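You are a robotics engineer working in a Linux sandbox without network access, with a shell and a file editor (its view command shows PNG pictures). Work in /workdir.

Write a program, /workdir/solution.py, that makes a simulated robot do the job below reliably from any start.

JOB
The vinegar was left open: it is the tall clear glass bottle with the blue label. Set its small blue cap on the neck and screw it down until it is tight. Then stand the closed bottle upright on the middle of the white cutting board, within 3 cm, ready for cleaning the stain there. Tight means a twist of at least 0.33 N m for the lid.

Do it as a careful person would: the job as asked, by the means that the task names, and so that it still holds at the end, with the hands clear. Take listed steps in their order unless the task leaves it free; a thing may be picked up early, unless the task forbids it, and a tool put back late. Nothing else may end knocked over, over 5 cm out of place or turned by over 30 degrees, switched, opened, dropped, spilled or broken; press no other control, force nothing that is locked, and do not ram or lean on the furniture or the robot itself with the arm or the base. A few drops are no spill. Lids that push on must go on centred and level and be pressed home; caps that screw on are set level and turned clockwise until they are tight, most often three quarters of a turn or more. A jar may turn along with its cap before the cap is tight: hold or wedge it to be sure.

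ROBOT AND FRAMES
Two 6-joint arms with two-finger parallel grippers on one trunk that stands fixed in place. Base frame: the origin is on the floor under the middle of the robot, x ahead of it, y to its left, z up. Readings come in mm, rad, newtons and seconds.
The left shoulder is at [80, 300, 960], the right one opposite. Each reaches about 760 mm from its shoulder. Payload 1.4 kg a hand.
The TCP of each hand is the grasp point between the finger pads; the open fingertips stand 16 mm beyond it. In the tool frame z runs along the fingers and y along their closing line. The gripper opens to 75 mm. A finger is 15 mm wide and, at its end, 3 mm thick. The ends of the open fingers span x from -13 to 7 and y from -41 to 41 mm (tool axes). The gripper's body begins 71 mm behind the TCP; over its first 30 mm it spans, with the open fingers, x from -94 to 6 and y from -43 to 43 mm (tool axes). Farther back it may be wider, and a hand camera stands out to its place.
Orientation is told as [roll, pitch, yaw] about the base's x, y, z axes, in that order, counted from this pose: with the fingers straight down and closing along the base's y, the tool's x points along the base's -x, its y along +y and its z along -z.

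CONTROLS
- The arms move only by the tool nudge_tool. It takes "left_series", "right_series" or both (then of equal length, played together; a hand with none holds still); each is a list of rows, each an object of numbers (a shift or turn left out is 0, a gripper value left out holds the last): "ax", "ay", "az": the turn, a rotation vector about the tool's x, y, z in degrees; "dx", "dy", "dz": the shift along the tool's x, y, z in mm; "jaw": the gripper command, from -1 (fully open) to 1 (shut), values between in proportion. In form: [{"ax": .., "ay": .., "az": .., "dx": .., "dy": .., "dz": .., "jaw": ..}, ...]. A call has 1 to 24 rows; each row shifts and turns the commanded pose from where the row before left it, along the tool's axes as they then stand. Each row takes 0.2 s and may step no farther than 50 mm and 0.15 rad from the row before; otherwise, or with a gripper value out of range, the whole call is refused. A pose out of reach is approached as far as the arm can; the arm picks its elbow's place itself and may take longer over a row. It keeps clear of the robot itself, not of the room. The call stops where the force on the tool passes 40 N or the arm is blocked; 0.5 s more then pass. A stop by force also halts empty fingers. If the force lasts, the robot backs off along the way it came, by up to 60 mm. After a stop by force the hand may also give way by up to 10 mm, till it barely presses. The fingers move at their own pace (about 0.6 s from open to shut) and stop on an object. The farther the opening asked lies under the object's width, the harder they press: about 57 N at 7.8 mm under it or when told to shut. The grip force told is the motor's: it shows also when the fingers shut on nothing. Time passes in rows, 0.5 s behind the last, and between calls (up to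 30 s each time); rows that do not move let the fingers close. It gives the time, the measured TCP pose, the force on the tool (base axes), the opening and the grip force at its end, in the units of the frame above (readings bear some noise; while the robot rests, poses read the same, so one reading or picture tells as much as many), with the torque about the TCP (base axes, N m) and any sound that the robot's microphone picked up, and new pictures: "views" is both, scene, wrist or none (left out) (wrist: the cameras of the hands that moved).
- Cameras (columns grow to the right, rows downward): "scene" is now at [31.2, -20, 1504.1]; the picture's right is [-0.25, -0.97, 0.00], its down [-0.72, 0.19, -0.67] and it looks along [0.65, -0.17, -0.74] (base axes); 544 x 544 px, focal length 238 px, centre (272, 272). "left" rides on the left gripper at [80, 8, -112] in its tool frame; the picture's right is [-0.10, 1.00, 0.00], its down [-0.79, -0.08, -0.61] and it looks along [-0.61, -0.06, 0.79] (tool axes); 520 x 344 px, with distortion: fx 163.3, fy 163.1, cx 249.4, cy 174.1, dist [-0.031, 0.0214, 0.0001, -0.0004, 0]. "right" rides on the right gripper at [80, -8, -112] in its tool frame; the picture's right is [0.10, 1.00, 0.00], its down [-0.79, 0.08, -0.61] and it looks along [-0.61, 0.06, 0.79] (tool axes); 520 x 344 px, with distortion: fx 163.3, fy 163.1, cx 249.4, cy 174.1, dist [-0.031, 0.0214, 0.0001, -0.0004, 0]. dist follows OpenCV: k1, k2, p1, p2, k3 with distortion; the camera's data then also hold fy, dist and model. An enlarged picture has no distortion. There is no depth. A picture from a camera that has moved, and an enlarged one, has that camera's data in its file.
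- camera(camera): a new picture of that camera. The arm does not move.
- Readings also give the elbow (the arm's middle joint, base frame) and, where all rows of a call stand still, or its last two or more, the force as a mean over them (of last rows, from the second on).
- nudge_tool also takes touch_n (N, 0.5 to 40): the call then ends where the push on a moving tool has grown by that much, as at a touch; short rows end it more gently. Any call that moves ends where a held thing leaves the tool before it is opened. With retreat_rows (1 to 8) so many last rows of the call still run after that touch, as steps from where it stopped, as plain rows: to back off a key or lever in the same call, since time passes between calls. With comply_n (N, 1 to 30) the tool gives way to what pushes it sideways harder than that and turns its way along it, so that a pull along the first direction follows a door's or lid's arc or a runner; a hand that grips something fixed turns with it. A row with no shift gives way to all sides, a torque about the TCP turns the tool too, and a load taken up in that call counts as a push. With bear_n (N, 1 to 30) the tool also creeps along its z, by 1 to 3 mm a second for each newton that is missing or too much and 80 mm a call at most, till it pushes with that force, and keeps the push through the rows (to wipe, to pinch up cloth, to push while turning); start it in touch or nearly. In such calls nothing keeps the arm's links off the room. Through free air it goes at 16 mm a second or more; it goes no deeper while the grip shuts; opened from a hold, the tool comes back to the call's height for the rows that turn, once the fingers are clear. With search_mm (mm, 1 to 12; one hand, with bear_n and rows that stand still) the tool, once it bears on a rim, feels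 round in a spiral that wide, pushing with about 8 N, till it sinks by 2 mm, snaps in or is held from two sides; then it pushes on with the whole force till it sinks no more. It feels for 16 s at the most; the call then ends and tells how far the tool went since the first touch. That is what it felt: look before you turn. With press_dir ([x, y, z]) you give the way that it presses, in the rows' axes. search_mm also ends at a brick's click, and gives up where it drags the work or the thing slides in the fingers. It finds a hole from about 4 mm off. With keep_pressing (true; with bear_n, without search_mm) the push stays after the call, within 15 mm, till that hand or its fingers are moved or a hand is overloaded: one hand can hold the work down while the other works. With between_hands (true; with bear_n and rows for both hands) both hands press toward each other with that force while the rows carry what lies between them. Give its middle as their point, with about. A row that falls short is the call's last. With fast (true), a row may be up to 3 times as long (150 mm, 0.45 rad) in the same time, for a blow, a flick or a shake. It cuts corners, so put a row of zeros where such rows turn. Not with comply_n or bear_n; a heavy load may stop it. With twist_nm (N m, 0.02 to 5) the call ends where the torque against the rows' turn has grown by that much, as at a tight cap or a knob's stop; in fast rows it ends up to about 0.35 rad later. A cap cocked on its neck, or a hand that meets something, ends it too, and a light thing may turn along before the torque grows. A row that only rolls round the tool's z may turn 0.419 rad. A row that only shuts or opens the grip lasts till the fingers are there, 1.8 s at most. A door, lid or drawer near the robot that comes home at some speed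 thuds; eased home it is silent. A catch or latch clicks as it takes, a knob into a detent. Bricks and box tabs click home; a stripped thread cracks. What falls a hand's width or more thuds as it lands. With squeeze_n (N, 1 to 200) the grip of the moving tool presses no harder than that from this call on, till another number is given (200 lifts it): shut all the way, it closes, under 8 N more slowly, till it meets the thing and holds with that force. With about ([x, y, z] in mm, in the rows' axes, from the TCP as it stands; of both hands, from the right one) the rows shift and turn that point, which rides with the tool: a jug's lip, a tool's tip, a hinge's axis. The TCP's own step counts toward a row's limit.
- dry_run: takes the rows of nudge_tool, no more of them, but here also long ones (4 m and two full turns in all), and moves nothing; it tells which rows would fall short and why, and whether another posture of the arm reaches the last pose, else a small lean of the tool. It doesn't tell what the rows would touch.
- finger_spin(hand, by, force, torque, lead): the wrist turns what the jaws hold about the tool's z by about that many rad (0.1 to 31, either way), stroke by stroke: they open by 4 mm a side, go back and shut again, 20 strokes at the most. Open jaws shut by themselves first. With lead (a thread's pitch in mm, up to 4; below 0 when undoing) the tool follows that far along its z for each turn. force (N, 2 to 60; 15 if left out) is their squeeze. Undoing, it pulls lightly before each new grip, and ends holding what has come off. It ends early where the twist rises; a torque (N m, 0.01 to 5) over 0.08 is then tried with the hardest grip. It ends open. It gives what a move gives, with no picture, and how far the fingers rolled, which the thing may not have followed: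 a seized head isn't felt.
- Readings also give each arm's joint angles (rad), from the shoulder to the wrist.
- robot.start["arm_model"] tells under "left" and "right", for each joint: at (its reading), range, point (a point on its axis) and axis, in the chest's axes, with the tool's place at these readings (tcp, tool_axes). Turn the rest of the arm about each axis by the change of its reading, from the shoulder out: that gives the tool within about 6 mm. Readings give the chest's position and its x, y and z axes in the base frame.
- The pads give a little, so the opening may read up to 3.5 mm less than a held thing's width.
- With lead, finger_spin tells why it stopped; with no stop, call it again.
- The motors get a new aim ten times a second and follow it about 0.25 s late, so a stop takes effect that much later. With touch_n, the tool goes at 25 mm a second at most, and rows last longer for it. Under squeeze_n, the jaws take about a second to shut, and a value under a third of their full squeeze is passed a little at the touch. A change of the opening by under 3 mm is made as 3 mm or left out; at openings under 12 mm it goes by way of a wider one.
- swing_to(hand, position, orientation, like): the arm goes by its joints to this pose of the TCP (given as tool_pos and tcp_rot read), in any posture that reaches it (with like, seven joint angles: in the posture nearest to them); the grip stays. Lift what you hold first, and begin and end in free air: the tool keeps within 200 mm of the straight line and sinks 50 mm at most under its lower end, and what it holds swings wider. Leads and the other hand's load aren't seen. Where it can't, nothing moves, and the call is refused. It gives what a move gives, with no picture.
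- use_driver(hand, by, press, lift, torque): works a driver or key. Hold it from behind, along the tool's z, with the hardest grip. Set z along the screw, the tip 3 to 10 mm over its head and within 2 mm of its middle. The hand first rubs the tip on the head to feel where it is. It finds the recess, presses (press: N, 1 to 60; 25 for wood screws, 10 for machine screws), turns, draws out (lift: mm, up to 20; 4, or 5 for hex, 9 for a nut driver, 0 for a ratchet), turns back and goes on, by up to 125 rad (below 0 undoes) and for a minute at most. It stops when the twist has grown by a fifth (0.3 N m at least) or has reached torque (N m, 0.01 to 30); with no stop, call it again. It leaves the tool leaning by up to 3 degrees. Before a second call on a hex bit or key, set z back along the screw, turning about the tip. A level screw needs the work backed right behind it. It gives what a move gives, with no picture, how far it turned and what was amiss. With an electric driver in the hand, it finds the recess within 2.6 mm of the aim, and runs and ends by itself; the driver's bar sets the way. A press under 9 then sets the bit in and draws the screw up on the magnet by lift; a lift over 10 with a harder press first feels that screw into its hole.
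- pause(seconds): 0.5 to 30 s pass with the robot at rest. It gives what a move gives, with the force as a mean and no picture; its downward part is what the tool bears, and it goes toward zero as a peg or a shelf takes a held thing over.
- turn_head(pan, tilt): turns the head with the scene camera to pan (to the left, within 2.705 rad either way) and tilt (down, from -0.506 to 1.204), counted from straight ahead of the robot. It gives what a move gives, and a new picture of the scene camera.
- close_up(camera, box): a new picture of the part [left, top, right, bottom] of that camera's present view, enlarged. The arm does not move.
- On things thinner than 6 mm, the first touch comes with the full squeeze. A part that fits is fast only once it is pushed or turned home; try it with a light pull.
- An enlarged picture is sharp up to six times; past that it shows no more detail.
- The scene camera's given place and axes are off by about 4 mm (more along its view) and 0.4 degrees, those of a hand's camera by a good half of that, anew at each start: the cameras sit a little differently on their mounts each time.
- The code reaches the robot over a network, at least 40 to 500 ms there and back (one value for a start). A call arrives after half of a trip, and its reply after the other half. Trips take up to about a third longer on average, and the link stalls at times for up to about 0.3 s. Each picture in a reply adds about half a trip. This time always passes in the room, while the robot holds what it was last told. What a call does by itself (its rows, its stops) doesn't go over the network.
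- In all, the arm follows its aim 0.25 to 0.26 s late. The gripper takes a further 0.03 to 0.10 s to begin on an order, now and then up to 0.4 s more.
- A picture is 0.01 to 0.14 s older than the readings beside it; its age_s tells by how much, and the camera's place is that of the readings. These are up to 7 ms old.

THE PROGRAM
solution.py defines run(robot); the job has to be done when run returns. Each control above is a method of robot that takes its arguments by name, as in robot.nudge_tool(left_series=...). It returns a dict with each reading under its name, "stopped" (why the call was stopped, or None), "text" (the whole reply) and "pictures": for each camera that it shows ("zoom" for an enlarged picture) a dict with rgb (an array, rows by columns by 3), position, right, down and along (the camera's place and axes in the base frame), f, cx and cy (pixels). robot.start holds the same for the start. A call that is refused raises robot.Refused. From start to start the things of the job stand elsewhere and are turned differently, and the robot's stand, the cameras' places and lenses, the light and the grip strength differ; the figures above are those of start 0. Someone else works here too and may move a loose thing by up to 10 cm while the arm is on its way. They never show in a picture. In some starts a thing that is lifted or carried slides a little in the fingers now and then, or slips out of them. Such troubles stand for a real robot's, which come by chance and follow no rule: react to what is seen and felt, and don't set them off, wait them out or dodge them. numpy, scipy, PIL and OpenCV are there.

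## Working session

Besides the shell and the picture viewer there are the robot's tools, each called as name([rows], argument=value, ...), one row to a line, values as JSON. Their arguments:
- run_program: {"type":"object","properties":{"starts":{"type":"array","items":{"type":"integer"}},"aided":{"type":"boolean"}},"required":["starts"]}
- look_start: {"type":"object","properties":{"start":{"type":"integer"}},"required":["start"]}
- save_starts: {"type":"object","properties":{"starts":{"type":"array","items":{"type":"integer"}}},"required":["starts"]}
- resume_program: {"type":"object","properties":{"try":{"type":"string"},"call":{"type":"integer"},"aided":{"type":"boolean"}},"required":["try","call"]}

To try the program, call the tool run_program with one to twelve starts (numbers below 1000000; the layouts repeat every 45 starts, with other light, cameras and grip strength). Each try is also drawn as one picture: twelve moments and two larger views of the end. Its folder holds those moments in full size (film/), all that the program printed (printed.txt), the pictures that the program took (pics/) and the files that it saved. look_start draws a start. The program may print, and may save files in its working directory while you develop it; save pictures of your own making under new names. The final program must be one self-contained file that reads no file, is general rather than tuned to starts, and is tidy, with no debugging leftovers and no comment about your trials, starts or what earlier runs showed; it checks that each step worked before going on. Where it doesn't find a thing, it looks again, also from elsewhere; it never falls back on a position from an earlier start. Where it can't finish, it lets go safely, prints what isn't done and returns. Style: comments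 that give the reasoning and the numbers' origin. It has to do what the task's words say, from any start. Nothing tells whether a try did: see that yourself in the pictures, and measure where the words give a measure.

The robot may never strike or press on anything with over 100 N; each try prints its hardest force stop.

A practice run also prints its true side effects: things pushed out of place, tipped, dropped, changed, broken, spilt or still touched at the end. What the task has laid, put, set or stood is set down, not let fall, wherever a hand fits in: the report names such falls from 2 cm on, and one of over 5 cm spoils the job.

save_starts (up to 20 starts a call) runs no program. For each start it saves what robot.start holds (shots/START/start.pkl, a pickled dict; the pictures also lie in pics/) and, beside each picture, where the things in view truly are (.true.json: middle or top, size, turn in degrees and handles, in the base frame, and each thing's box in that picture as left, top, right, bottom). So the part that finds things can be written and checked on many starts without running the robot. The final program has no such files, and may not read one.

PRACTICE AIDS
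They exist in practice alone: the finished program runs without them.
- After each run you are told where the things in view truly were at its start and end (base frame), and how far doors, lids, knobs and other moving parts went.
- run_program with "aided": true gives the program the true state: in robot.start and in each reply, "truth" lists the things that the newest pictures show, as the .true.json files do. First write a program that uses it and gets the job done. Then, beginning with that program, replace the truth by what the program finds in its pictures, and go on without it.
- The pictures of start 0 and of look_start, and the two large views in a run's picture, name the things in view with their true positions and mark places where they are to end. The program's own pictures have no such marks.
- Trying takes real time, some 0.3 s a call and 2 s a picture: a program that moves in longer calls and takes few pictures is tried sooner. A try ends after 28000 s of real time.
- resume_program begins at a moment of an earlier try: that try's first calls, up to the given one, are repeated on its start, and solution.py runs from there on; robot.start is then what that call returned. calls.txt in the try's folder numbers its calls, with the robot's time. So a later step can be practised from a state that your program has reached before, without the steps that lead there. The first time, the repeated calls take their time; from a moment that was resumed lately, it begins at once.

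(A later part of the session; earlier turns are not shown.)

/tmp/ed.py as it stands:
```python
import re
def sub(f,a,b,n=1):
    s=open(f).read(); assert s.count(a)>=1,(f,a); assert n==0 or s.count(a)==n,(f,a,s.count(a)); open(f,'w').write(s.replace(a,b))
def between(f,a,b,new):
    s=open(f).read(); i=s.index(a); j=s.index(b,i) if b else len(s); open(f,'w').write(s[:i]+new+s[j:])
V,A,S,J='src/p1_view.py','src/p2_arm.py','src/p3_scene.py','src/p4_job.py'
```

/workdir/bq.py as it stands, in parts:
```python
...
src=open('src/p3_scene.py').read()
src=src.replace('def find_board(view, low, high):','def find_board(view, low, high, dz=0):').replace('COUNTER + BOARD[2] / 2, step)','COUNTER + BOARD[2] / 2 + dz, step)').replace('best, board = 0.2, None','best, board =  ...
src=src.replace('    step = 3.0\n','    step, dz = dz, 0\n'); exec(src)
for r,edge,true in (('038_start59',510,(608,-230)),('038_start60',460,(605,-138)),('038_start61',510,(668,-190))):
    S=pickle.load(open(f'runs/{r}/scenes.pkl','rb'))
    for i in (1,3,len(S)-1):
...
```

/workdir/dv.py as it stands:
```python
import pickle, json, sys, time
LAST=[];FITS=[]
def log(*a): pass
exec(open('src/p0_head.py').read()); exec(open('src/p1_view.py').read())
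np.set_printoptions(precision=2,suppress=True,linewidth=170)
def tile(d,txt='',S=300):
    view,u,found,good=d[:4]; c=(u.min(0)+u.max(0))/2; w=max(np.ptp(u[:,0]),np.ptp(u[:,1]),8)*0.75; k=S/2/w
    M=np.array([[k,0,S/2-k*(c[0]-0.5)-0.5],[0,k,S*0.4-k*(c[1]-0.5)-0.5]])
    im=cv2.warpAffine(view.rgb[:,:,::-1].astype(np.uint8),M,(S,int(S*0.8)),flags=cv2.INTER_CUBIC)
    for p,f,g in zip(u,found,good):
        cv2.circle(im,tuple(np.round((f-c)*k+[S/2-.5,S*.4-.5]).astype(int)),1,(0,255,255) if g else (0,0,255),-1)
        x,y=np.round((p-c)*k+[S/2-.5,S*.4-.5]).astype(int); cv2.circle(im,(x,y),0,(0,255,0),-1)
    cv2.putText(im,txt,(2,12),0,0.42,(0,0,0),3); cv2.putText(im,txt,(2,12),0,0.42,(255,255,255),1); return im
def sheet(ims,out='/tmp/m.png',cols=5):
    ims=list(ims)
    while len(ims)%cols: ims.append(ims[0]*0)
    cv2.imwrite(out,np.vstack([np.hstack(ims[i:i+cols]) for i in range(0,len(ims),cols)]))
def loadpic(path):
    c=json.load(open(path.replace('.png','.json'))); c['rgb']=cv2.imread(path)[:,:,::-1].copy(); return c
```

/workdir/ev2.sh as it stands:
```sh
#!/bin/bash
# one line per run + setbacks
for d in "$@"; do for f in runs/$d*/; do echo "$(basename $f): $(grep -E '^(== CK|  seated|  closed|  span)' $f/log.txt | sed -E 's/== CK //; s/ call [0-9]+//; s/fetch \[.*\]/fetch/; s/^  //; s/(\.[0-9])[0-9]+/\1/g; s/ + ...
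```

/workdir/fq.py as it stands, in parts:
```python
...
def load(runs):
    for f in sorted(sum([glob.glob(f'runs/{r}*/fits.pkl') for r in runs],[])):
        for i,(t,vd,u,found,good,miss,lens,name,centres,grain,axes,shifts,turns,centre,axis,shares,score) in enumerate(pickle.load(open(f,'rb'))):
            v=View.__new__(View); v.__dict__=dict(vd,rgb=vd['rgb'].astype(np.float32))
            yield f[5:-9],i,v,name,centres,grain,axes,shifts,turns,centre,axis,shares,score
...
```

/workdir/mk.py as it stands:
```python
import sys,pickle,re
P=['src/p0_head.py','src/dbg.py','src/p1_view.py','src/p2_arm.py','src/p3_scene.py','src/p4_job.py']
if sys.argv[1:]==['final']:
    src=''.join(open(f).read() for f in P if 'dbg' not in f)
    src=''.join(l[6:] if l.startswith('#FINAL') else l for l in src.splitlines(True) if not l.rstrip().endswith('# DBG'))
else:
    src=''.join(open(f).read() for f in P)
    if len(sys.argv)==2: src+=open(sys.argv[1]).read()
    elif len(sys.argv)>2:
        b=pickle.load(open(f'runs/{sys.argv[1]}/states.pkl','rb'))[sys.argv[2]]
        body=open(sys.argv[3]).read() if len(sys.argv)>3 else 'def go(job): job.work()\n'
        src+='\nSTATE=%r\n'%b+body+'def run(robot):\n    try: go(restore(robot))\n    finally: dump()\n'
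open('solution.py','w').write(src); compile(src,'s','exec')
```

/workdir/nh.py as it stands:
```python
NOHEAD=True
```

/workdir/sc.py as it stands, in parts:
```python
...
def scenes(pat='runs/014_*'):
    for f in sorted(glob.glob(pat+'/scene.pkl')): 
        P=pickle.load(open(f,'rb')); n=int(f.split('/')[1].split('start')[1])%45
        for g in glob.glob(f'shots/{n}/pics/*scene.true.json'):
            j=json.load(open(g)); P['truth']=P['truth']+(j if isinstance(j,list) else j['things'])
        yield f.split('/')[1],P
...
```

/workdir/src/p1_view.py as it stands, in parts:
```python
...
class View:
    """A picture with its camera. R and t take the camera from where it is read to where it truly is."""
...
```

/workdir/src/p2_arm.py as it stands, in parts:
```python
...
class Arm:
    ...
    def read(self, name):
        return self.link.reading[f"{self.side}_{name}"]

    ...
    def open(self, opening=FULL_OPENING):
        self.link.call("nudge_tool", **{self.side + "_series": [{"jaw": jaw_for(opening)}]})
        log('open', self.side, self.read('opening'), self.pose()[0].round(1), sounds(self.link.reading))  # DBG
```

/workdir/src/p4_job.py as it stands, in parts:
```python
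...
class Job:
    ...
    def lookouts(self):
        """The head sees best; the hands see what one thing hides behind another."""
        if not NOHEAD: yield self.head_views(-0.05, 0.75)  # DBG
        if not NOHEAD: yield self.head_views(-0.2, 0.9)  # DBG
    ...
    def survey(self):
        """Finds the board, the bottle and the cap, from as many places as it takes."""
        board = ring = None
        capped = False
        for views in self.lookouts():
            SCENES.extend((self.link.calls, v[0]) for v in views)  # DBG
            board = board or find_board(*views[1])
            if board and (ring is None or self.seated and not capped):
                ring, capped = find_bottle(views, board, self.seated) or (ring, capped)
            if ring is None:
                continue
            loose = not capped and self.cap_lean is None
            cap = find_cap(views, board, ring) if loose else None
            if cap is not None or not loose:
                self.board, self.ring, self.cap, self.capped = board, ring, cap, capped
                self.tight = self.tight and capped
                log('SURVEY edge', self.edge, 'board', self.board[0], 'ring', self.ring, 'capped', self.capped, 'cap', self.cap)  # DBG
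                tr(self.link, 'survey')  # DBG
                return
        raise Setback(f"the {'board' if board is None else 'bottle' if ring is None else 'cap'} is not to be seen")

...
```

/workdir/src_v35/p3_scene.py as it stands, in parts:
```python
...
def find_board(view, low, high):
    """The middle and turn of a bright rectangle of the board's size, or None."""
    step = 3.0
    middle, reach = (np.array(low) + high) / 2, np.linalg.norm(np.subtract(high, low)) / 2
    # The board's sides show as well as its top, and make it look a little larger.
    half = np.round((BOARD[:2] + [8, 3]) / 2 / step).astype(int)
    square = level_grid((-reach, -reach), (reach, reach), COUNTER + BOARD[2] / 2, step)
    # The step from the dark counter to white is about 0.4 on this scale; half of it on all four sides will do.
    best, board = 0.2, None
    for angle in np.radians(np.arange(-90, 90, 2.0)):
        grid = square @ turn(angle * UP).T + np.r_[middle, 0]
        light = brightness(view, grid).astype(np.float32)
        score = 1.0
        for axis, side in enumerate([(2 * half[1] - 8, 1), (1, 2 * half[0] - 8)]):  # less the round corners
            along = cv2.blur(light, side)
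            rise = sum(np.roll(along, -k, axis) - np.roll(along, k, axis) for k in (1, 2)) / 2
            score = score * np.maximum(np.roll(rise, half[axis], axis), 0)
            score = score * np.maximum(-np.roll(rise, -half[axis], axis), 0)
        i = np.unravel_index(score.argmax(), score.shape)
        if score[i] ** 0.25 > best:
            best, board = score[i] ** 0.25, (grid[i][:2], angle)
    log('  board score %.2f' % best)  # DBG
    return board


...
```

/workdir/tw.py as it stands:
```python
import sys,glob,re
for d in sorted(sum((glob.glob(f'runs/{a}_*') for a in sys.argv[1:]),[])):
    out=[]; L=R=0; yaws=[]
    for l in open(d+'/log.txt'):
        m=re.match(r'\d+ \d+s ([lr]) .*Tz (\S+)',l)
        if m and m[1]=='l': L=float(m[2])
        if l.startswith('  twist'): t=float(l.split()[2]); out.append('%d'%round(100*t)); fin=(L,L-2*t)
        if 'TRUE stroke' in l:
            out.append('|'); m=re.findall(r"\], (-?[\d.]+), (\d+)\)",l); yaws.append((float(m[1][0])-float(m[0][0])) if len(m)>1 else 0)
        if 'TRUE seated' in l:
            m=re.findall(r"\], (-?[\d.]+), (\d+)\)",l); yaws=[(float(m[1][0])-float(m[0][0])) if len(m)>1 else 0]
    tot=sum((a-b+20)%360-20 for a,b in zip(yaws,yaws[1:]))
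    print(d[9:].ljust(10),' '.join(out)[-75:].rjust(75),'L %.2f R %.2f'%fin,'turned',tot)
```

```bash
cd /workdir && grep -h "board score" runs/03[3-7]_*/log.txt | awk '{print $3}' | sort -n | awk '{a[NR]=$1} END{print NR,a[1],a[int(NR*0.05)],a[int(NR/2)],a[NR]}'; python3 - <<'E'
exec(open('/tmp/ed.py').read())
sub(S,'''def find_board(view, low, high):
    """The middle and turn of a bright rectangle of the board's size, or None."""
    step = 3.0
''','''def find_board(view, low, high, step):
    """The middle and turn of a bright rectangle of the board's size, or None. Its sides may lie a step off."""
''')
sub(S,'''    # The step from the dark counter to white is about 0.4 on this scale; half of it on all four sides will do.
    best, board = 0.2, None''','''    # From the dark counter to white is about 0.4 on this scale; a little over half of it on all four sides will do.
    best, board = 0.22, None''')
sub(J,'''        capped = False
        for views in self.lookouts():
            SCENES.extend((self.link.calls, v[0]) for v in views)  # DBG
            board = board or find_board(*views[1])
''','''        capped, views = False, []
        for left_stretch, right_stretch in self.lookouts():
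            views += left_stretch, right_stretch
            SCENES.extend((self.link.calls, v[0]) for v in views[-2:])  # DBG
            # The coarser search is for a hand's slanting view, in which the board's size is less sure.
            board = board or find_board(*right_stretch, step=3.0) or find_board(*right_stretch, step=4.5)
''')
E
python3 mk.py nh.py
```

```text
173 0.19 0.26 0.40 0.47
```

run_program(starts=[60,61], aided=true)

```text
start 60: the program ran to its end; ended at 272 s after 200 calls; force stops 0; side effects: none; picture: runs/039_start60/film.png
truly, at the start (base frame, mm): condiment bottle middle [534.0, 102.0, 966.0], turned -79.0 degrees; board top [605.0, -138.0, 861.0], turned 93.0 degrees; lid middle [570.0, 180.0, 859.0], turned -90.0 degrees; plastic board middle [605.0, -138.0, 855.0], turned 93.0 degrees; top drawer unit drawer middle [773.0, -340.0, 726.0], slid to 0.0 (shut 0.0, open 663.0); left pot cupboard door middle [489.0, 409.0, 460.0], turned to 0.0 degrees (shut 0.0, open 108.0)
truly, at the end (base frame, mm): condiment bottle middle [611.0, -132.0, 977.0], turned -107.0 degrees; board top [605.0, -138.0, 861.0], turned 93.0 degrees
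truly, parts that move: top drawer unit drawer slides from 0 (shut) to 663 (open) mm: 0 at the start, 0 to 0 on the way, 0 at the end; left pot cupboard door turns from 0 (shut) to 108 (open) degrees: 0 at the start, 0 to 0 on the way, 0 at the end; kettle switch turns from 0 (shut) to 14 (open) degrees: 0 at the start, 0 to 0 on the way, 0 at the end; right pot cupboard door turns from 0 (shut) to 108 (open) degrees: 0 at the start, 0 to 0 on the way, 0 at the end
Done: the bottle is closed tight and stands on the middle of the board.

start 61: the program ran to its end; ended at 343 s after 293 calls; force stops 0; side effects: none; picture: runs/039_start61/film.png
truly, at the start (base frame, mm): condiment bottle middle [710.0, 73.0, 966.0], turned 101.0 degrees; board top [668.0, -190.0, 861.0], turned -95.0 degrees; lid middle [620.0, 130.0, 859.0], turned -90.0 degrees; plastic board middle [668.0, -190.0, 855.0], turned -95.0 degrees
truly, at the end (base frame, mm): condiment bottle middle [680.0, -208.0, 977.0], turned 69.0 degrees; board top [668.0, -190.0, 861.0], turned -95.0 degrees
truly, parts that move: kettle switch turns from 0 (shut) to 14 (open) degrees: 0 at the start, 0 to 0 on the way, 0 at the end; right pot cupboard door turns from 0 (shut) to 108 (open) degrees: 0 at the start, 0 to 0 on the way, 0 at the end; top drawer unit drawer slides from 0 (shut) to 663 (open) mm: 0 at the start, 0 to 0 on the way, 0 at the end; second drawer unit drawer slides from 0 (shut) to 663 (open) mm: 0 at the start, 0 to 0 on the way, 0 at the end
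Done: the bottle is closed tight and stands on the middle of the board.
```

```bash
cd /workdir && grep -H "board score" runs/03[3-7]_*/log.txt | awk '{print $4,$1}' | sort -n | head -14 | tr '\n' ' '; grep -H "board score" runs/03[5-7]_*/log.txt | awk '{print $4,$1}' | sort -n | head -8 | tr '\n' ' '
```

```text
0.19 runs/034_start7/log.txt: 0.21 runs/035_start56/log.txt: 0.21 runs/035_start56/log.txt: 0.22 runs/034_start20/log.txt: 0.22 runs/034_start7/log.txt: 0.24 runs/035_start56/log.txt: 0.24 runs/035_start56/log.txt: 0.26 runs/034_start33/log.txt: 0.27 runs/034_start20/log.txt: 0.28 runs/037_start58/log.txt: 0.29 runs/034_start33/log.txt: 0.32 runs/033_start303/log.txt: 0.32 runs/037_start58/log.txt: 0.32 runs/037_start58/log.txt: 0.21 runs/035_start56/log.txt: 0.21 runs/035_start56/log.txt: 0.24 runs/035_start56/log.txt: 0.24 runs/035_start56/log.txt: 0.28 runs/037_start58/log.txt: 0.32 runs/037_start58/log.txt: 0.32 runs/037_start58/log.txt: 0.32 runs/037_start58/log.txt: 
```

```bash
cd /workdir && grep -E "board score|SURVEY|TRUE survey" runs/035_start56/log.txt | cut -c1-190; python3 - <<'E'
import pickle,cv2,numpy as np
ims=[]
for r,i in (('035_start56',1),('035_start56',-1),('037_start58',1)):
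    S=pickle.load(open(f'runs/{r}/scenes.pkl','rb'))
    ims.append(cv2.resize(S[i][1]['rgb'][:,:,::-1],(450,450),interpolation=cv2.INTER_AREA))
cv2.imwrite('/tmp/m.png',np.hstack(ims))
E
```

```text
  board score 0.24
SURVEY edge 520.0 board [ 626.99 -267.11] ring [ 609.5  119.5 1066. ] capped False cap [632.  238.  858.8]
   TRUE survey ('con', [598.0, 112.0, 966.0], -41.0, 0) ('lid', [620.0, 230.0, 859.0], -90.0, 0) ('pla', [610.0, -263.0, 855.0], 100.0, 0)
  board score 0.24
SURVEY edge 520.0 board [ 626.99 -267.11] ring [ 609.5  118.5 1066. ] capped True cap None
   TRUE survey ('con', [598.0, 112.0, 966.0], -42.0, 0) ('lid', [598.0, 112.0, 1078.0], -10.0, 0) ('pla', [610.0, -263.0, 855.0], 100.0, 0)
  board score 0.21
SURVEY edge 520.0 board [ 625.64 -266.31] ring [ 641. -279. 1077.] capped True cap None
   TRUE survey ('con', [618.0, -274.0, 977.0], -74.0, 0) ('lid', [618.0, -274.0, 1089.0], -42.0, 0) ('pla', [610.0, -263.0, 855.0], 100.0, 0)
  board score 0.21
SURVEY edge 520.0 board [ 625.64 -266.31] ring [ 623. -261. 1077.] capped True cap None
   TRUE survey ('con', [606.0, -260.0, 977.0], -72.0, 0) ('lid', [606.0, -260.0, 1089.0], -41.0, 0) ('pla', [610.0, -263.0, 855.0], 100.0, 0)
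```

View /tmp/m.png

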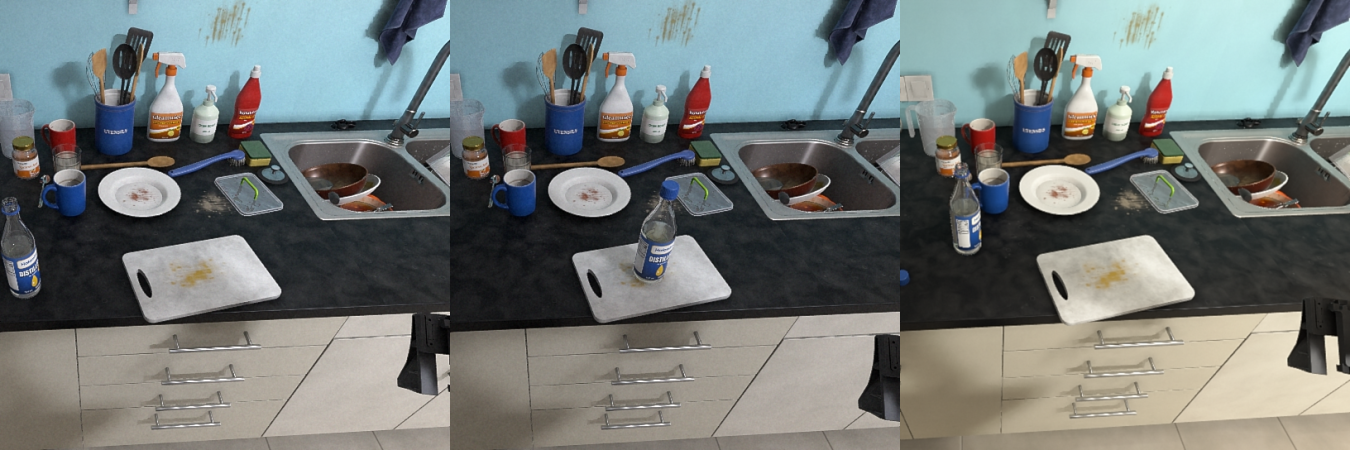

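```bash
cd /workdir && cat > bq.py <<'E'
from dv import *
import glob
FOUND=[]
src=open('src/p3_scene.py').read()
src=src.replace('best, board = 0.22, None','best, board = 0.0, None').replace('    return board\n','    return best, board\n')
exec(src)
for f in sorted(glob.glob('runs/035*/scenes.pkl')+glob.glob('runs/037*5[78]/scenes.pkl')):
    S=pickle.load(open(f,'rb')); out=[]
    edge=float([l for l in open(f.replace('scenes.pkl','log.txt')) if l.startswith('SURVEY')][0].split()[2])
    for i in (1,len(S)-1):
        vd=S[i][1]; v=View.__new__(View); v.__dict__=dict(vd,rgb=vd['rgb'].astype(np.float32))
        (s1,b1),(s2,b2)=[find_board(v,(edge-20,-600),(edge+340,120),st) for st in (3.,4.5)]
        out.append('%.2f %.2f d %.1f'%(s1,s2,np.linalg.norm(b1[0]-b2[0])))
    print(f[5:16],out)
E
python3 bq.py; python3 mk.py
```

```text
035_start46 ['0.42 0.42 d 2.1', '0.28 0.42 d 3.4']
035_start48 ['0.41 0.50 d 3.0', '0.36 0.43 d 3.0']
035_start56 ['0.24 0.44 d 2.2', '0.21 0.38 d 2.3']
035_start82 ['0.42 0.49 d 2.1', '0.37 0.44 d 2.1']
035_start83 ['0.38 0.47 d 4.2', '0.33 0.41 d 3.4']
035_start85 ['0.42 0.51 d 1.5', '0.37 0.45 d 1.5']
035_start89 ['0.41 0.42 d 2.5', '0.37 0.36 d 3.0']
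035_start93 ['0.44 0.50 d 2.1', '0.38 0.43 d 2.1']
037_start57 ['0.42 0.48 d 2.1', '0.39 0.45 d 2.1']
037_start58 ['0.33 0.46 d 2.1', '0.28 0.38 d 2.1']
```

run_program(starts=[4500,4501,4502,4503,4504,4505,4506,4507,4508,4509,4510,4511])

```text
start 4500: the program ran to its end; ended at 335 s after 249 calls; force stops 0; side effects: none; picture: runs/040_start4500/film.png
truly, at the start (base frame, mm): condiment bottle middle [748.0, 0.0, 966.0], turned -23.0 degrees; board top [658.0, -350.0, 861.0], turned 94.0 degrees; plastic board middle [658.0, -350.0, 855.0], turned 94.0 degrees; lid middle [620.0, 130.0, 859.0], turned -90.0 degrees
truly, at the end (base frame, mm): condiment bottle middle [665.0, -351.0, 977.0], turned -69.0 degrees; board top [658.0, -350.0, 861.0], turned 93.0 degrees; plastic board middle [658.0, -350.0, 855.0], turned 93.0 degrees; lid middle [665.0, -351.0, 1089.0], turned -33.0 degrees
truly, parts that move: kettle switch turns from 0 (shut) to 14 (open) degrees: 0 at the start, 0 to 0 on the way, 0 at the end; right pot cupboard door turns from 0 (shut) to 108 (open) degrees: 0 at the start, 0 to 0 on the way, 0 at the end; top drawer unit drawer slides from 0 (shut) to 663 (open) mm: 0 at the start, 0 to 0 on the way, 0 at the end; second drawer unit drawer slides from 0 (shut) to 663 (open) mm: 0 at the start, 0 to 0 on the way, 0 at the end
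Done: the bottle is closed tight and stands on the middle of the board.

start 4501: the program ran to its end; ended at 236 s after 167 calls; force stops 0; side effects: none; picture: runs/040_start4501/film.png
truly, at the start (base frame, mm): condiment bottle middle [546.0, 32.0, 966.0], turned -79.0 degrees; board top [588.0, -198.0, 861.0], turned -101.0 degrees; lid middle [570.0, 180.0, 859.0], turned -90.0 degrees; plastic board middle [588.0, -198.0, 855.0], turned -101.0 degrees; top drawer unit drawer middle [773.0, -340.0, 726.0], slid to 0.0 (shut 0.0, open 663.0)
truly, at the end (base frame, mm): condiment bottle middle [596.0, -199.0, 977.0], turned -105.0 degrees; board top [588.0, -198.0, 861.0], turned -101.0 degrees
truly, parts that move: top drawer unit drawer slides from 0 (shut) to 663 (open) mm: 0 at the start, 0 to 0 on the way, 0 at the end; kettle switch turns from 0 (shut) to 14 (open) degrees: 0 at the start, 0 to 0 on the way, 0 at the end; right pot cupboard door turns from 0 (shut) to 108 (open) degrees: 0 at the start, 0 to 0 on the way, 0 at the end; second drawer unit drawer slides from 0 (shut) to 663 (open) mm: 0 at the start, 0 to 0 on the way, 0 at the end
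Done: the bottle is closed tight and stands on the middle of the board.

start 4502: the program ran to its end; ended at 218 s after 174 calls; force stops 0; side effects: none; picture: runs/040_start4502/film.png
truly, at the start (base frame, mm): condiment bottle middle [600.0, 72.0, 966.0], turned -57.0 degrees; board top [626.0, -203.0, 861.0], turned 108.0 degrees; plastic board middle [626.0, -203.0, 855.0], turned 108.0 degrees; lid middle [620.0, 180.0, 859.0], turned -90.0 degrees
truly, at the end (base frame, mm): condiment bottle middle [632.0, -204.0, 977.0], turned -82.0 degrees; board top [626.0, -203.0, 861.0], turned 109.0 degrees
truly, parts that move: top drawer unit drawer slides from 0 (shut) to 663 (open) mm: 0 at the start, 0 to 0 on the way, 0 at the end; kettle switch turns from 0 (shut) to 14 (open) degrees: 0 at the start, 0 to 0 on the way, 0 at the end; right pot cupboard door turns from 0 (shut) to 108 (open) degrees: 0 at the start, 0 to 0 on the way, 0 at the end; second drawer unit drawer slides from 0 (shut) to 663 (open) mm: 0 at the start, 0 to 0 on the way, 0 at the end
Done: the bottle is closed tight and stands on the middle of the board.

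start 4503: the program ran to its end; ended at 408 s after 276 calls; force stops 0; side effects: none; picture: runs/040_start4503/film.png
truly, at the start (base frame, mm): condiment bottle middle [718.0, 47.0, 966.0], turned -41.0 degrees; board top [678.0, -205.0, 861.0], turned -112.0 degrees; lid middle [670.0, 230.0, 859.0], turned -90.0 degrees; plastic board middle [678.0, -205.0, 855.0], turned -112.0 degrees
truly, at the end (base frame, mm): condiment bottle middle [684.0, -204.0, 977.0], turned -56.0 degrees; board top [678.0, -205.0, 861.0], turned -112.0 degrees
truly, parts that move: kettle switch turns from 0 (shut) to 14 (open) degrees: 0 at the start, 0 to 0 on the way, 0 at the end; right pot cupboard door turns from 0 (shut) to 108 (open) degrees: 0 at the start, 0 to 0 on the way, 0 at the end; top drawer unit drawer slides from 0 (shut) to 663 (open) mm: 0 at the start, 0 to 0 on the way, 0 at the end; second drawer unit drawer slides from 0 (shut) to 663 (open) mm: 0 at the start, 0 to 0 on the way, 0 at the end
Setback: stopped (right hand): the held thing left the tool; the commanded pose is now the measured one.
Setback: the bottle slipped from the fingers.
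Done: the bottle is closed tight and stands on the middle of the board.

start 4504: the program ran to its end; ended at 241 s after 172 calls; force stops 0; side effects: none; picture: runs/040_start4504/film.png
truly, at the start (base frame, mm): condiment bottle middle [540.0, 31.0, 966.0], turned 73.0 degrees; board top [567.0, -228.0, 861.0], turned -101.0 degrees; plastic board middle [567.0, -228.0, 855.0], turned -101.0 degrees; lid middle [570.0, 130.0, 859.0], turned -90.0 degrees; top drawer unit drawer middle [773.0, -390.0, 726.0], slid to 0.0 (shut 0.0, open 663.0); left pot cupboard door middle [489.0, 359.0, 460.0], turned to 0.0 degrees (shut 0.0, open 108.0)
truly, at the end (base frame, mm): condiment bottle middle [576.0, -225.0, 977.0], turned 46.0 degrees; board top [567.0, -228.0, 861.0], turned -101.0 degrees; plastic board middle [567.0, -228.0, 855.0], turned -101.0 degrees; lid middle [576.0, -225.0, 1089.0], turned -21.0 degrees
truly, parts that move: top drawer unit drawer slides from 0 (shut) to 663 (open) mm: 0 at the start, 0 to 0 on the way, 0 at the end; left pot cupboard door turns from 0 (shut) to 108 (open) degrees: 0 at the start, 0 to 0 on the way, 0 at the end; kettle switch turns from 0 (shut) to 14 (open) degrees: 0 at the start, 0 to 0 on the way, 0 at the end; right pot cupboard door turns from 0 (shut) to 108 (open) degrees: 0 at the start, 0 to 0 on the way, 0 at the end; second drawer unit drawer slides from 0 (shut) to 663 (open) mm: 0 at the start, 0 to 0 on the way, 0 at the end
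Done: the bottle is closed tight and stands on the middle of the board.

start 4505: the program ran to its end; ended at 297 s after 223 calls; force stops 0; side effects: none; picture: runs/040_start4505/film.png
truly, at the start (base frame, mm): condiment bottle middle [666.0, 70.0, 966.0], turned -1.0 degrees; board top [682.0, -170.0, 861.0], turned -96.0 degrees; lid middle [670.0, 180.0, 859.0], turned -90.0 degrees; plastic board middle [682.0, -170.0, 855.0], turned -96.0 degrees
truly, at the end (base frame, mm): condiment bottle middle [685.0, -168.0, 977.0], turned -27.0 degrees; board top [682.0, -170.0, 861.0], turned -96.0 degrees
truly, parts that move: kettle switch turns from 0 (shut) to 14 (open) degrees: 0 at the start, 0 to 0 on the way, 0 at the end; right pot cupboard door turns from 0 (shut) to 108 (open) degrees: 0 at the start, 0 to 0 on the way, 0 at the end; top drawer unit drawer slides from 0 (shut) to 663 (open) mm: 0 at the start, 0 to 0 on the way, 0 at the end; second drawer unit drawer slides from 0 (shut) to 663 (open) mm: 0 at the start, 0 to 0 on the way, 0 at the end
Done: the bottle is closed tight and stands on the middle of the board.

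start 4506: the program ran to its end; ended at 205 s after 164 calls; force stops 0; side effects: none; picture: runs/040_start4506/film.png
truly, at the start (base frame, mm): condiment bottle middle [520.0, 38.0, 966.0], turned -81.0 degrees; board top [590.0, -180.0, 861.0], turned -90.0 degrees; lid middle [570.0, 180.0, 859.0], turned -90.0 degrees; plastic board middle [590.0, -180.0, 855.0], turned -90.0 degrees; top drawer unit drawer middle [773.0, -340.0, 726.0], slid to 0.0 (shut 0.0, open 663.0); left pot cupboard door middle [489.0, 409.0, 460.0], turned to 0.0 degrees (shut 0.0, open 108.0)
truly, at the end (base frame, mm): condiment bottle middle [597.0, -178.0, 977.0], turned -106.0 degrees; board top [590.0, -180.0, 861.0], turned -90.0 degrees
truly, parts that move: top drawer unit drawer slides from 0 (shut) to 663 (open) mm: 0 at the start, 0 to 0 on the way, 0 at the end; left pot cupboard door turns from 0 (shut) to 108 (open) degrees: 0 at the start, 0 to 0 on the way, 0 at the end; kettle switch turns from 0 (shut) to 14 (open) degrees: 0 at the start, 0 to 0 on the way, 0 at the end; right pot cupboard door turns from 0 (shut) to 108 (open) degrees: 0 at the start, 0 to 0 on the way, 0 at the end; second drawer unit drawer slides from 0 (shut) to 663 (open) mm: 0 at the start, 0 to 0 on the way, 0 at the end
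Done: the bottle is closed tight and stands on the middle of the board.

start 4507: the program ran to its end; ended at 287 s after 199 calls; force stops 0; side effects: none; picture: runs/040_start4507/film.png
truly, at the start (base frame, mm): condiment bottle middle [675.0, 30.0, 966.0], turned 140.0 degrees; board top [640.0, -180.0, 861.0], turned -90.0 degrees; lid middle [620.0, 180.0, 859.0], turned -90.0 degrees; plastic board middle [640.0, -180.0, 855.0], turned -90.0 degrees
truly, at the end (base frame, mm): condiment bottle middle [646.0, -181.0, 977.0], turned 118.0 degrees; board top [640.0, -180.0, 861.0], turned -90.0 degrees
truly, parts that move: kettle switch turns from 0 (shut) to 14 (open) degrees: 0 at the start, 0 to 0 on the way, 0 at the end; right pot cupboard door turns from 0 (shut) to 108 (open) degrees: 0 at the start, 0 to 0 on the way, 0 at the end; top drawer unit drawer slides from 0 (shut) to 663 (open) mm: 0 at the start, 0 to 0 on the way, 0 at the end; second drawer unit drawer slides from 0 (shut) to 663 (open) mm: 0 at the start, 0 to 0 on the way, 0 at the end
Done: the bottle is closed tight and stands on the middle of the board.

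start 4508: the program ran to its end; ended at 265 s after 203 calls; force stops 0; side effects: none; picture: runs/040_start4508/film.png
truly, at the start (base frame, mm): condiment bottle middle [692.0, 127.0, 966.0], turned -19.0 degrees; board top [605.0, -254.0, 861.0], turned -102.0 degrees; plastic board middle [605.0, -254.0, 855.0], turned -102.0 degrees; lid middle [620.0, 180.0, 859.0], turned -90.0 degrees
truly, at the end (base frame, mm): condiment bottle middle [608.0, -248.0, 977.0], turned -58.0 degrees; board top [605.0, -254.0, 861.0], turned -102.0 degrees; lid middle [608.0, -248.0, 1089.0], turned -27.0 degrees; plastic board middle [605.0, -254.0, 855.0], turned -102.0 degrees
truly, parts that move: kettle switch turns from 0 (shut) to 14 (open) degrees: 0 at the start, 0 to 0 on the way, 0 at the end; right pot cupboard door turns from 0 (shut) to 108 (open) degrees: 0 at the start, 0 to 0 on the way, 0 at the end; top drawer unit drawer slides from 0 (shut) to 663 (open) mm: 0 at the start, 0 to 0 on the way, 0 at the end; second drawer unit drawer slides from 0 (shut) to 663 (open) mm: 0 at the start, 0 to 0 on the way, 0 at the end
Done: the bottle is closed tight and stands on the middle of the board.

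start 4509: the program ran to its end; ended at 248 s after 205 calls; force stops 0; side effects: none; picture: runs/040_start4509/film.png
truly, at the start (base frame, mm): condiment bottle middle [699.0, 90.0, 966.0], turned -79.0 degrees; board top [657.0, -203.0, 861.0], turned 99.0 degrees; lid middle [620.0, 180.0, 859.0], turned -90.0 degrees; plastic board middle [657.0, -203.0, 855.0], turned 99.0 degrees
truly, at the end (base frame, mm): condiment bottle middle [665.0, -200.0, 977.0], turned -113.0 degrees; board top [657.0, -203.0, 861.0], turned 99.0 degrees
truly, parts that move: kettle switch turns from 0 (shut) to 14 (open) degrees: 0 at the start, 0 to 0 on the way, 0 at the end; right pot cupboard door turns from 0 (shut) to 108 (open) degrees: 0 at the start, 0 to 0 on the way, 0 at the end; top drawer unit drawer slides from 0 (shut) to 663 (open) mm: 0 at the start, 0 to 0 on the way, 0 at the end; second drawer unit drawer slides from 0 (shut) to 663 (open) mm: 0 at the start, 0 to 0 on the way, 0 at the end
Done: the bottle is closed tight and stands on the middle of the board.

start 4510: the program ran to its end; ended at 297 s after 203 calls; force stops 0; side effects: none; picture: runs/040_start4510/film.png
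truly, at the start (base frame, mm): condiment bottle middle [659.0, 157.0, 966.0], turned -36.0 degrees; board top [590.0, -180.0, 861.0], turned -90.0 degrees; lid middle [570.0, 180.0, 859.0], turned -90.0 degrees; plastic board middle [590.0, -180.0, 855.0], turned -90.0 degrees; top drawer unit drawer middle [773.0, -340.0, 726.0], slid to 0.0 (shut 0.0, open 663.0); left pot cupboard door middle [489.0, 409.0, 460.0], turned to 0.0 degrees (shut 0.0, open 108.0)
truly, at the end (base frame, mm): condiment bottle middle [596.0, -179.0, 977.0], turned -62.0 degrees; board top [590.0, -180.0, 861.0], turned -90.0 degrees
truly, parts that move: top drawer unit drawer slides from 0 (shut) to 663 (open) mm: 0 at the start, 0 to 0 on the way, 0 at the end; left pot cupboard door turns from 0 (shut) to 108 (open) degrees: 0 at the start, 0 to 0 on the way, 0 at the end; kettle switch turns from 0 (shut) to 14 (open) degrees: 0 at the start, 0 to 0 on the way, 0 at the end; right pot cupboard door turns from 0 (shut) to 108 (open) degrees: 0 at the start, 0 to 0 on the way, 0 at the end; second drawer unit drawer slides from 0 (shut) to 663 (open) mm: 0 at the start, 0 to 0 on the way, 0 at the end
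Done: the bottle is closed tight and stands on the middle of the board.

start 4511: the program ran to its end; ended at 267 s after 174 calls; force stops 0; side effects: none; picture: runs/040_start4511/film.png
truly, at the start (base frame, mm): condiment bottle middle [598.0, 112.0, 966.0], turned -41.0 degrees; board top [610.0, -263.0, 861.0], turned 100.0 degrees; plastic board middle [610.0, -263.0, 855.0], turned 100.0 degrees; lid middle [620.0, 230.0, 859.0], turned -90.0 degrees
truly, at the end (base frame, mm): condiment bottle middle [613.0, -272.0, 977.0], turned -74.0 degrees; board top [610.0, -263.0, 861.0], turned 100.0 degrees; lid middle [613.0, -272.0, 1089.0], turned -36.0 degrees; plastic board middle [610.0, -263.0, 855.0], turned 100.0 degrees
truly, parts that move: kettle switch turns from 0 (shut) to 14 (open) degrees: 0 at the start, 0 to 0 on the way, 0 at the end; right pot cupboard door turns from 0 (shut) to 108 (open) degrees: 0 at the start, 0 to 0 on the way, 0 at the end; top drawer unit drawer slides from 0 (shut) to 663 (open) mm: 0 at the start, 0 to 0 on the way, 0 at the end; second drawer unit drawer slides from 0 (shut) to 663 (open) mm: 0 at the start, 0 to 0 on the way, 0 at the end
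Done: the bottle is closed tight and stands on the middle of the board.
```

```bash
cd /workdir && ls && ./ev2.sh 040 | cut -c1-200 && python3 tw.py 040 | cut -c1-200
```

```text
arm0.py
bq.py
cal1.py
cal2.py
cam.py
devlib.py
dv.py
e1.py
e2.py
e2r.py
e3r.py
ev.sh
ev2.sh
fits.py
fq.py
fq2.py
fq3.py
fq4.py
fz1.py
g1.py
jl.py
jl2.py
jl3.py
kin.py
lg.sh
manh.py
mk.py
mont.py
moved.py
nh.py
ov.py
pics
plan.py
reach.py
reach2.py
runs
sc.py
sc2.py
scq.py
scv.py
shots
solution.py
src
src_old
src_v29
src_v33
src_v35
start0
t1.py
t2.py
tab.py
tw.py
vis.py
x4.py
x5.py
x6.py
x7.py
x8.py
xm.py
040_start4500: fetch close pick span 80 10 -60 seated? 14.7 0.1  closed? 11.5 0.9 closed_top_shape score 0.5 deliver closed_top_shape score 0.3 deliver closed_top_shape score 0.3 
040_start4501: close pick span 80 15 -55 seated? 15.3 1.7  closed? 11.4 1.7 closed_top_shape score 0.4 deliver closed_top_shape score 0.3 
040_start4502: close pick span 80 15 -55 seated? 15.1 1.0  closed? 11.6 1.0 closed_top_shape score 0.5 deliver closed_top_shape score 0.3 
040_start4503: fetch close pick span 65 0 -65 seated? 14.9 0.4  closed? 11.5 1.0 closed_top_shape score 0.5 deliver setback closed_top_shape score 0.5 deliver setback closed_top_shape score 0.5 delive
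     SETBACK stopped (right hand): the held thing left the tool; the commanded pose is now the measured one
     SETBACK the bottle slipped from the fingers
040_start4504: close pick span 80 15 -55 seated? 14.6 0.4  closed? 11.3 1.4 closed_top_shape score 0.5 deliver closed_top_shape score 0.3 
040_start4505: fetch close pick span 75 5 -50 seated? 14.9 0.5  closed? 11.6 0.5 closed_top_shape score 0.5 deliver closed_top_shape score 0.3 
040_start4506: close pick span 80 15 -55 seated? 15.3 1.0  closed? 11.4 2.1 closed_top_shape score 0.5 deliver closed_top_shape score 0.3 
040_start4507: fetch close pick span 75 10 -60 seated? 14.8 0.5  closed? 11.2 1.2 closed_top_shape score 0.5 deliver closed_top_shape score 0.3 
040_start4508: fetch close pick span 80 15 -55 seated? 14.8 0.3  closed? 11.5 1.2 closed_top_shape score 0.5 deliver closed_top_shape score 0.3 
040_start4509: fetch close pick span 80 15 -55 seated? 14.8 0.5  closed? 11.6 1.0 closed_top_shape score 0.5 deliver closed_top_shape score 0.3 
040_start4510: fetch close pick span 80 15 -55 seated? 14.5 1.0  closed? 11.7 0.8 closed_top_shape score 0.5 deliver closed_top_shape score 0.4 
040_start4511: close pick span 80 15 -55 seated? 14.6 0.8  closed? 11.4 1.6 closed_top_shape score 0.5 deliver closed_top_shape score 0.3 
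start4500          0 7 4 7 0 7 6 7 7 10 10 -2 6 3 7 6 4 4 3 4 9 7 1 7 8 32 40 43 54 61 L 0.66 R -0.56 turned 0
start4501             3 7 4 3 2 5 1 4 4 6 3 0 8 10 3 8 5 2 3 12 5 7 3 7 11 33 45 53 60 L 0.71 R -0.49 turned 0
start4502              10 7 3 0 6 6 10 4 11 10 5 7 8 2 7 8 9 3 4 6 3 2 8 3 12 33 52 60 L 0.61 R -0.59 turned 0
start4503  5 7 6 5 2 7 11 2 6 3 6 1 11 4 4 1 3 1 1 1 4 15 11 8 2 6 7 29 48 57 59 55 67 L 0.74 R -0.60 turned 0
start4504           6 10 9 7 7 10 7 8 9 5 5 3 16 11 9 10 8 2 11 8 5 1 10 5 15 30 51 67 L 0.75 R -0.59 turned 0
start4505       3 10 6 7 4 11 6 2 7 9 2 8 8 4 6 6 7 7 11 3 3 1 5 2 10 6 25 41 52 43 63 L 0.70 R -0.56 turned 0
start4506              7 4 4 7 2 4 5 5 4 0 4 1 10 7 3 11 4 -1 1 8 10 5 4 5 10 31 43 60 L 0.69 R -0.51 turned 0
start4507              15 12 4 2 -2 7 6 7 7 4 5 3 4 7 8 6 8 10 1 3 7 7 3 2 12 29 45 61 L 0.61 R -0.61 turned 0
start4508             11 7 1 8 11 7 12 6 8 5 7 3 10 6 5 7 6 -1 9 7 7 3 3 4 14 38 54 62 L 0.66 R -0.58 turned 0
start4509       8 7 8 -7 5 7 9 7 10 -1 7 1 15 4 6 9 5 4 1 1 7 9 6 13 15 28 38 52 57 70 L 0.71 R -0.69 turned 0
start4510        7 3 4 5 3 7 3 3 7 10 7 3 10 10 8 8 10 7 11 14 7 3 13 3 17 38 53 56 60 L 0.60 R -0.60 turned 0
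start4511              7 1 1 3 0 7 5 6 15 6 8 12 4 4 6 4 2 7 7 10 7 12 5 7 12 34 49 63 L 0.75 R -0.51 turned 0
```

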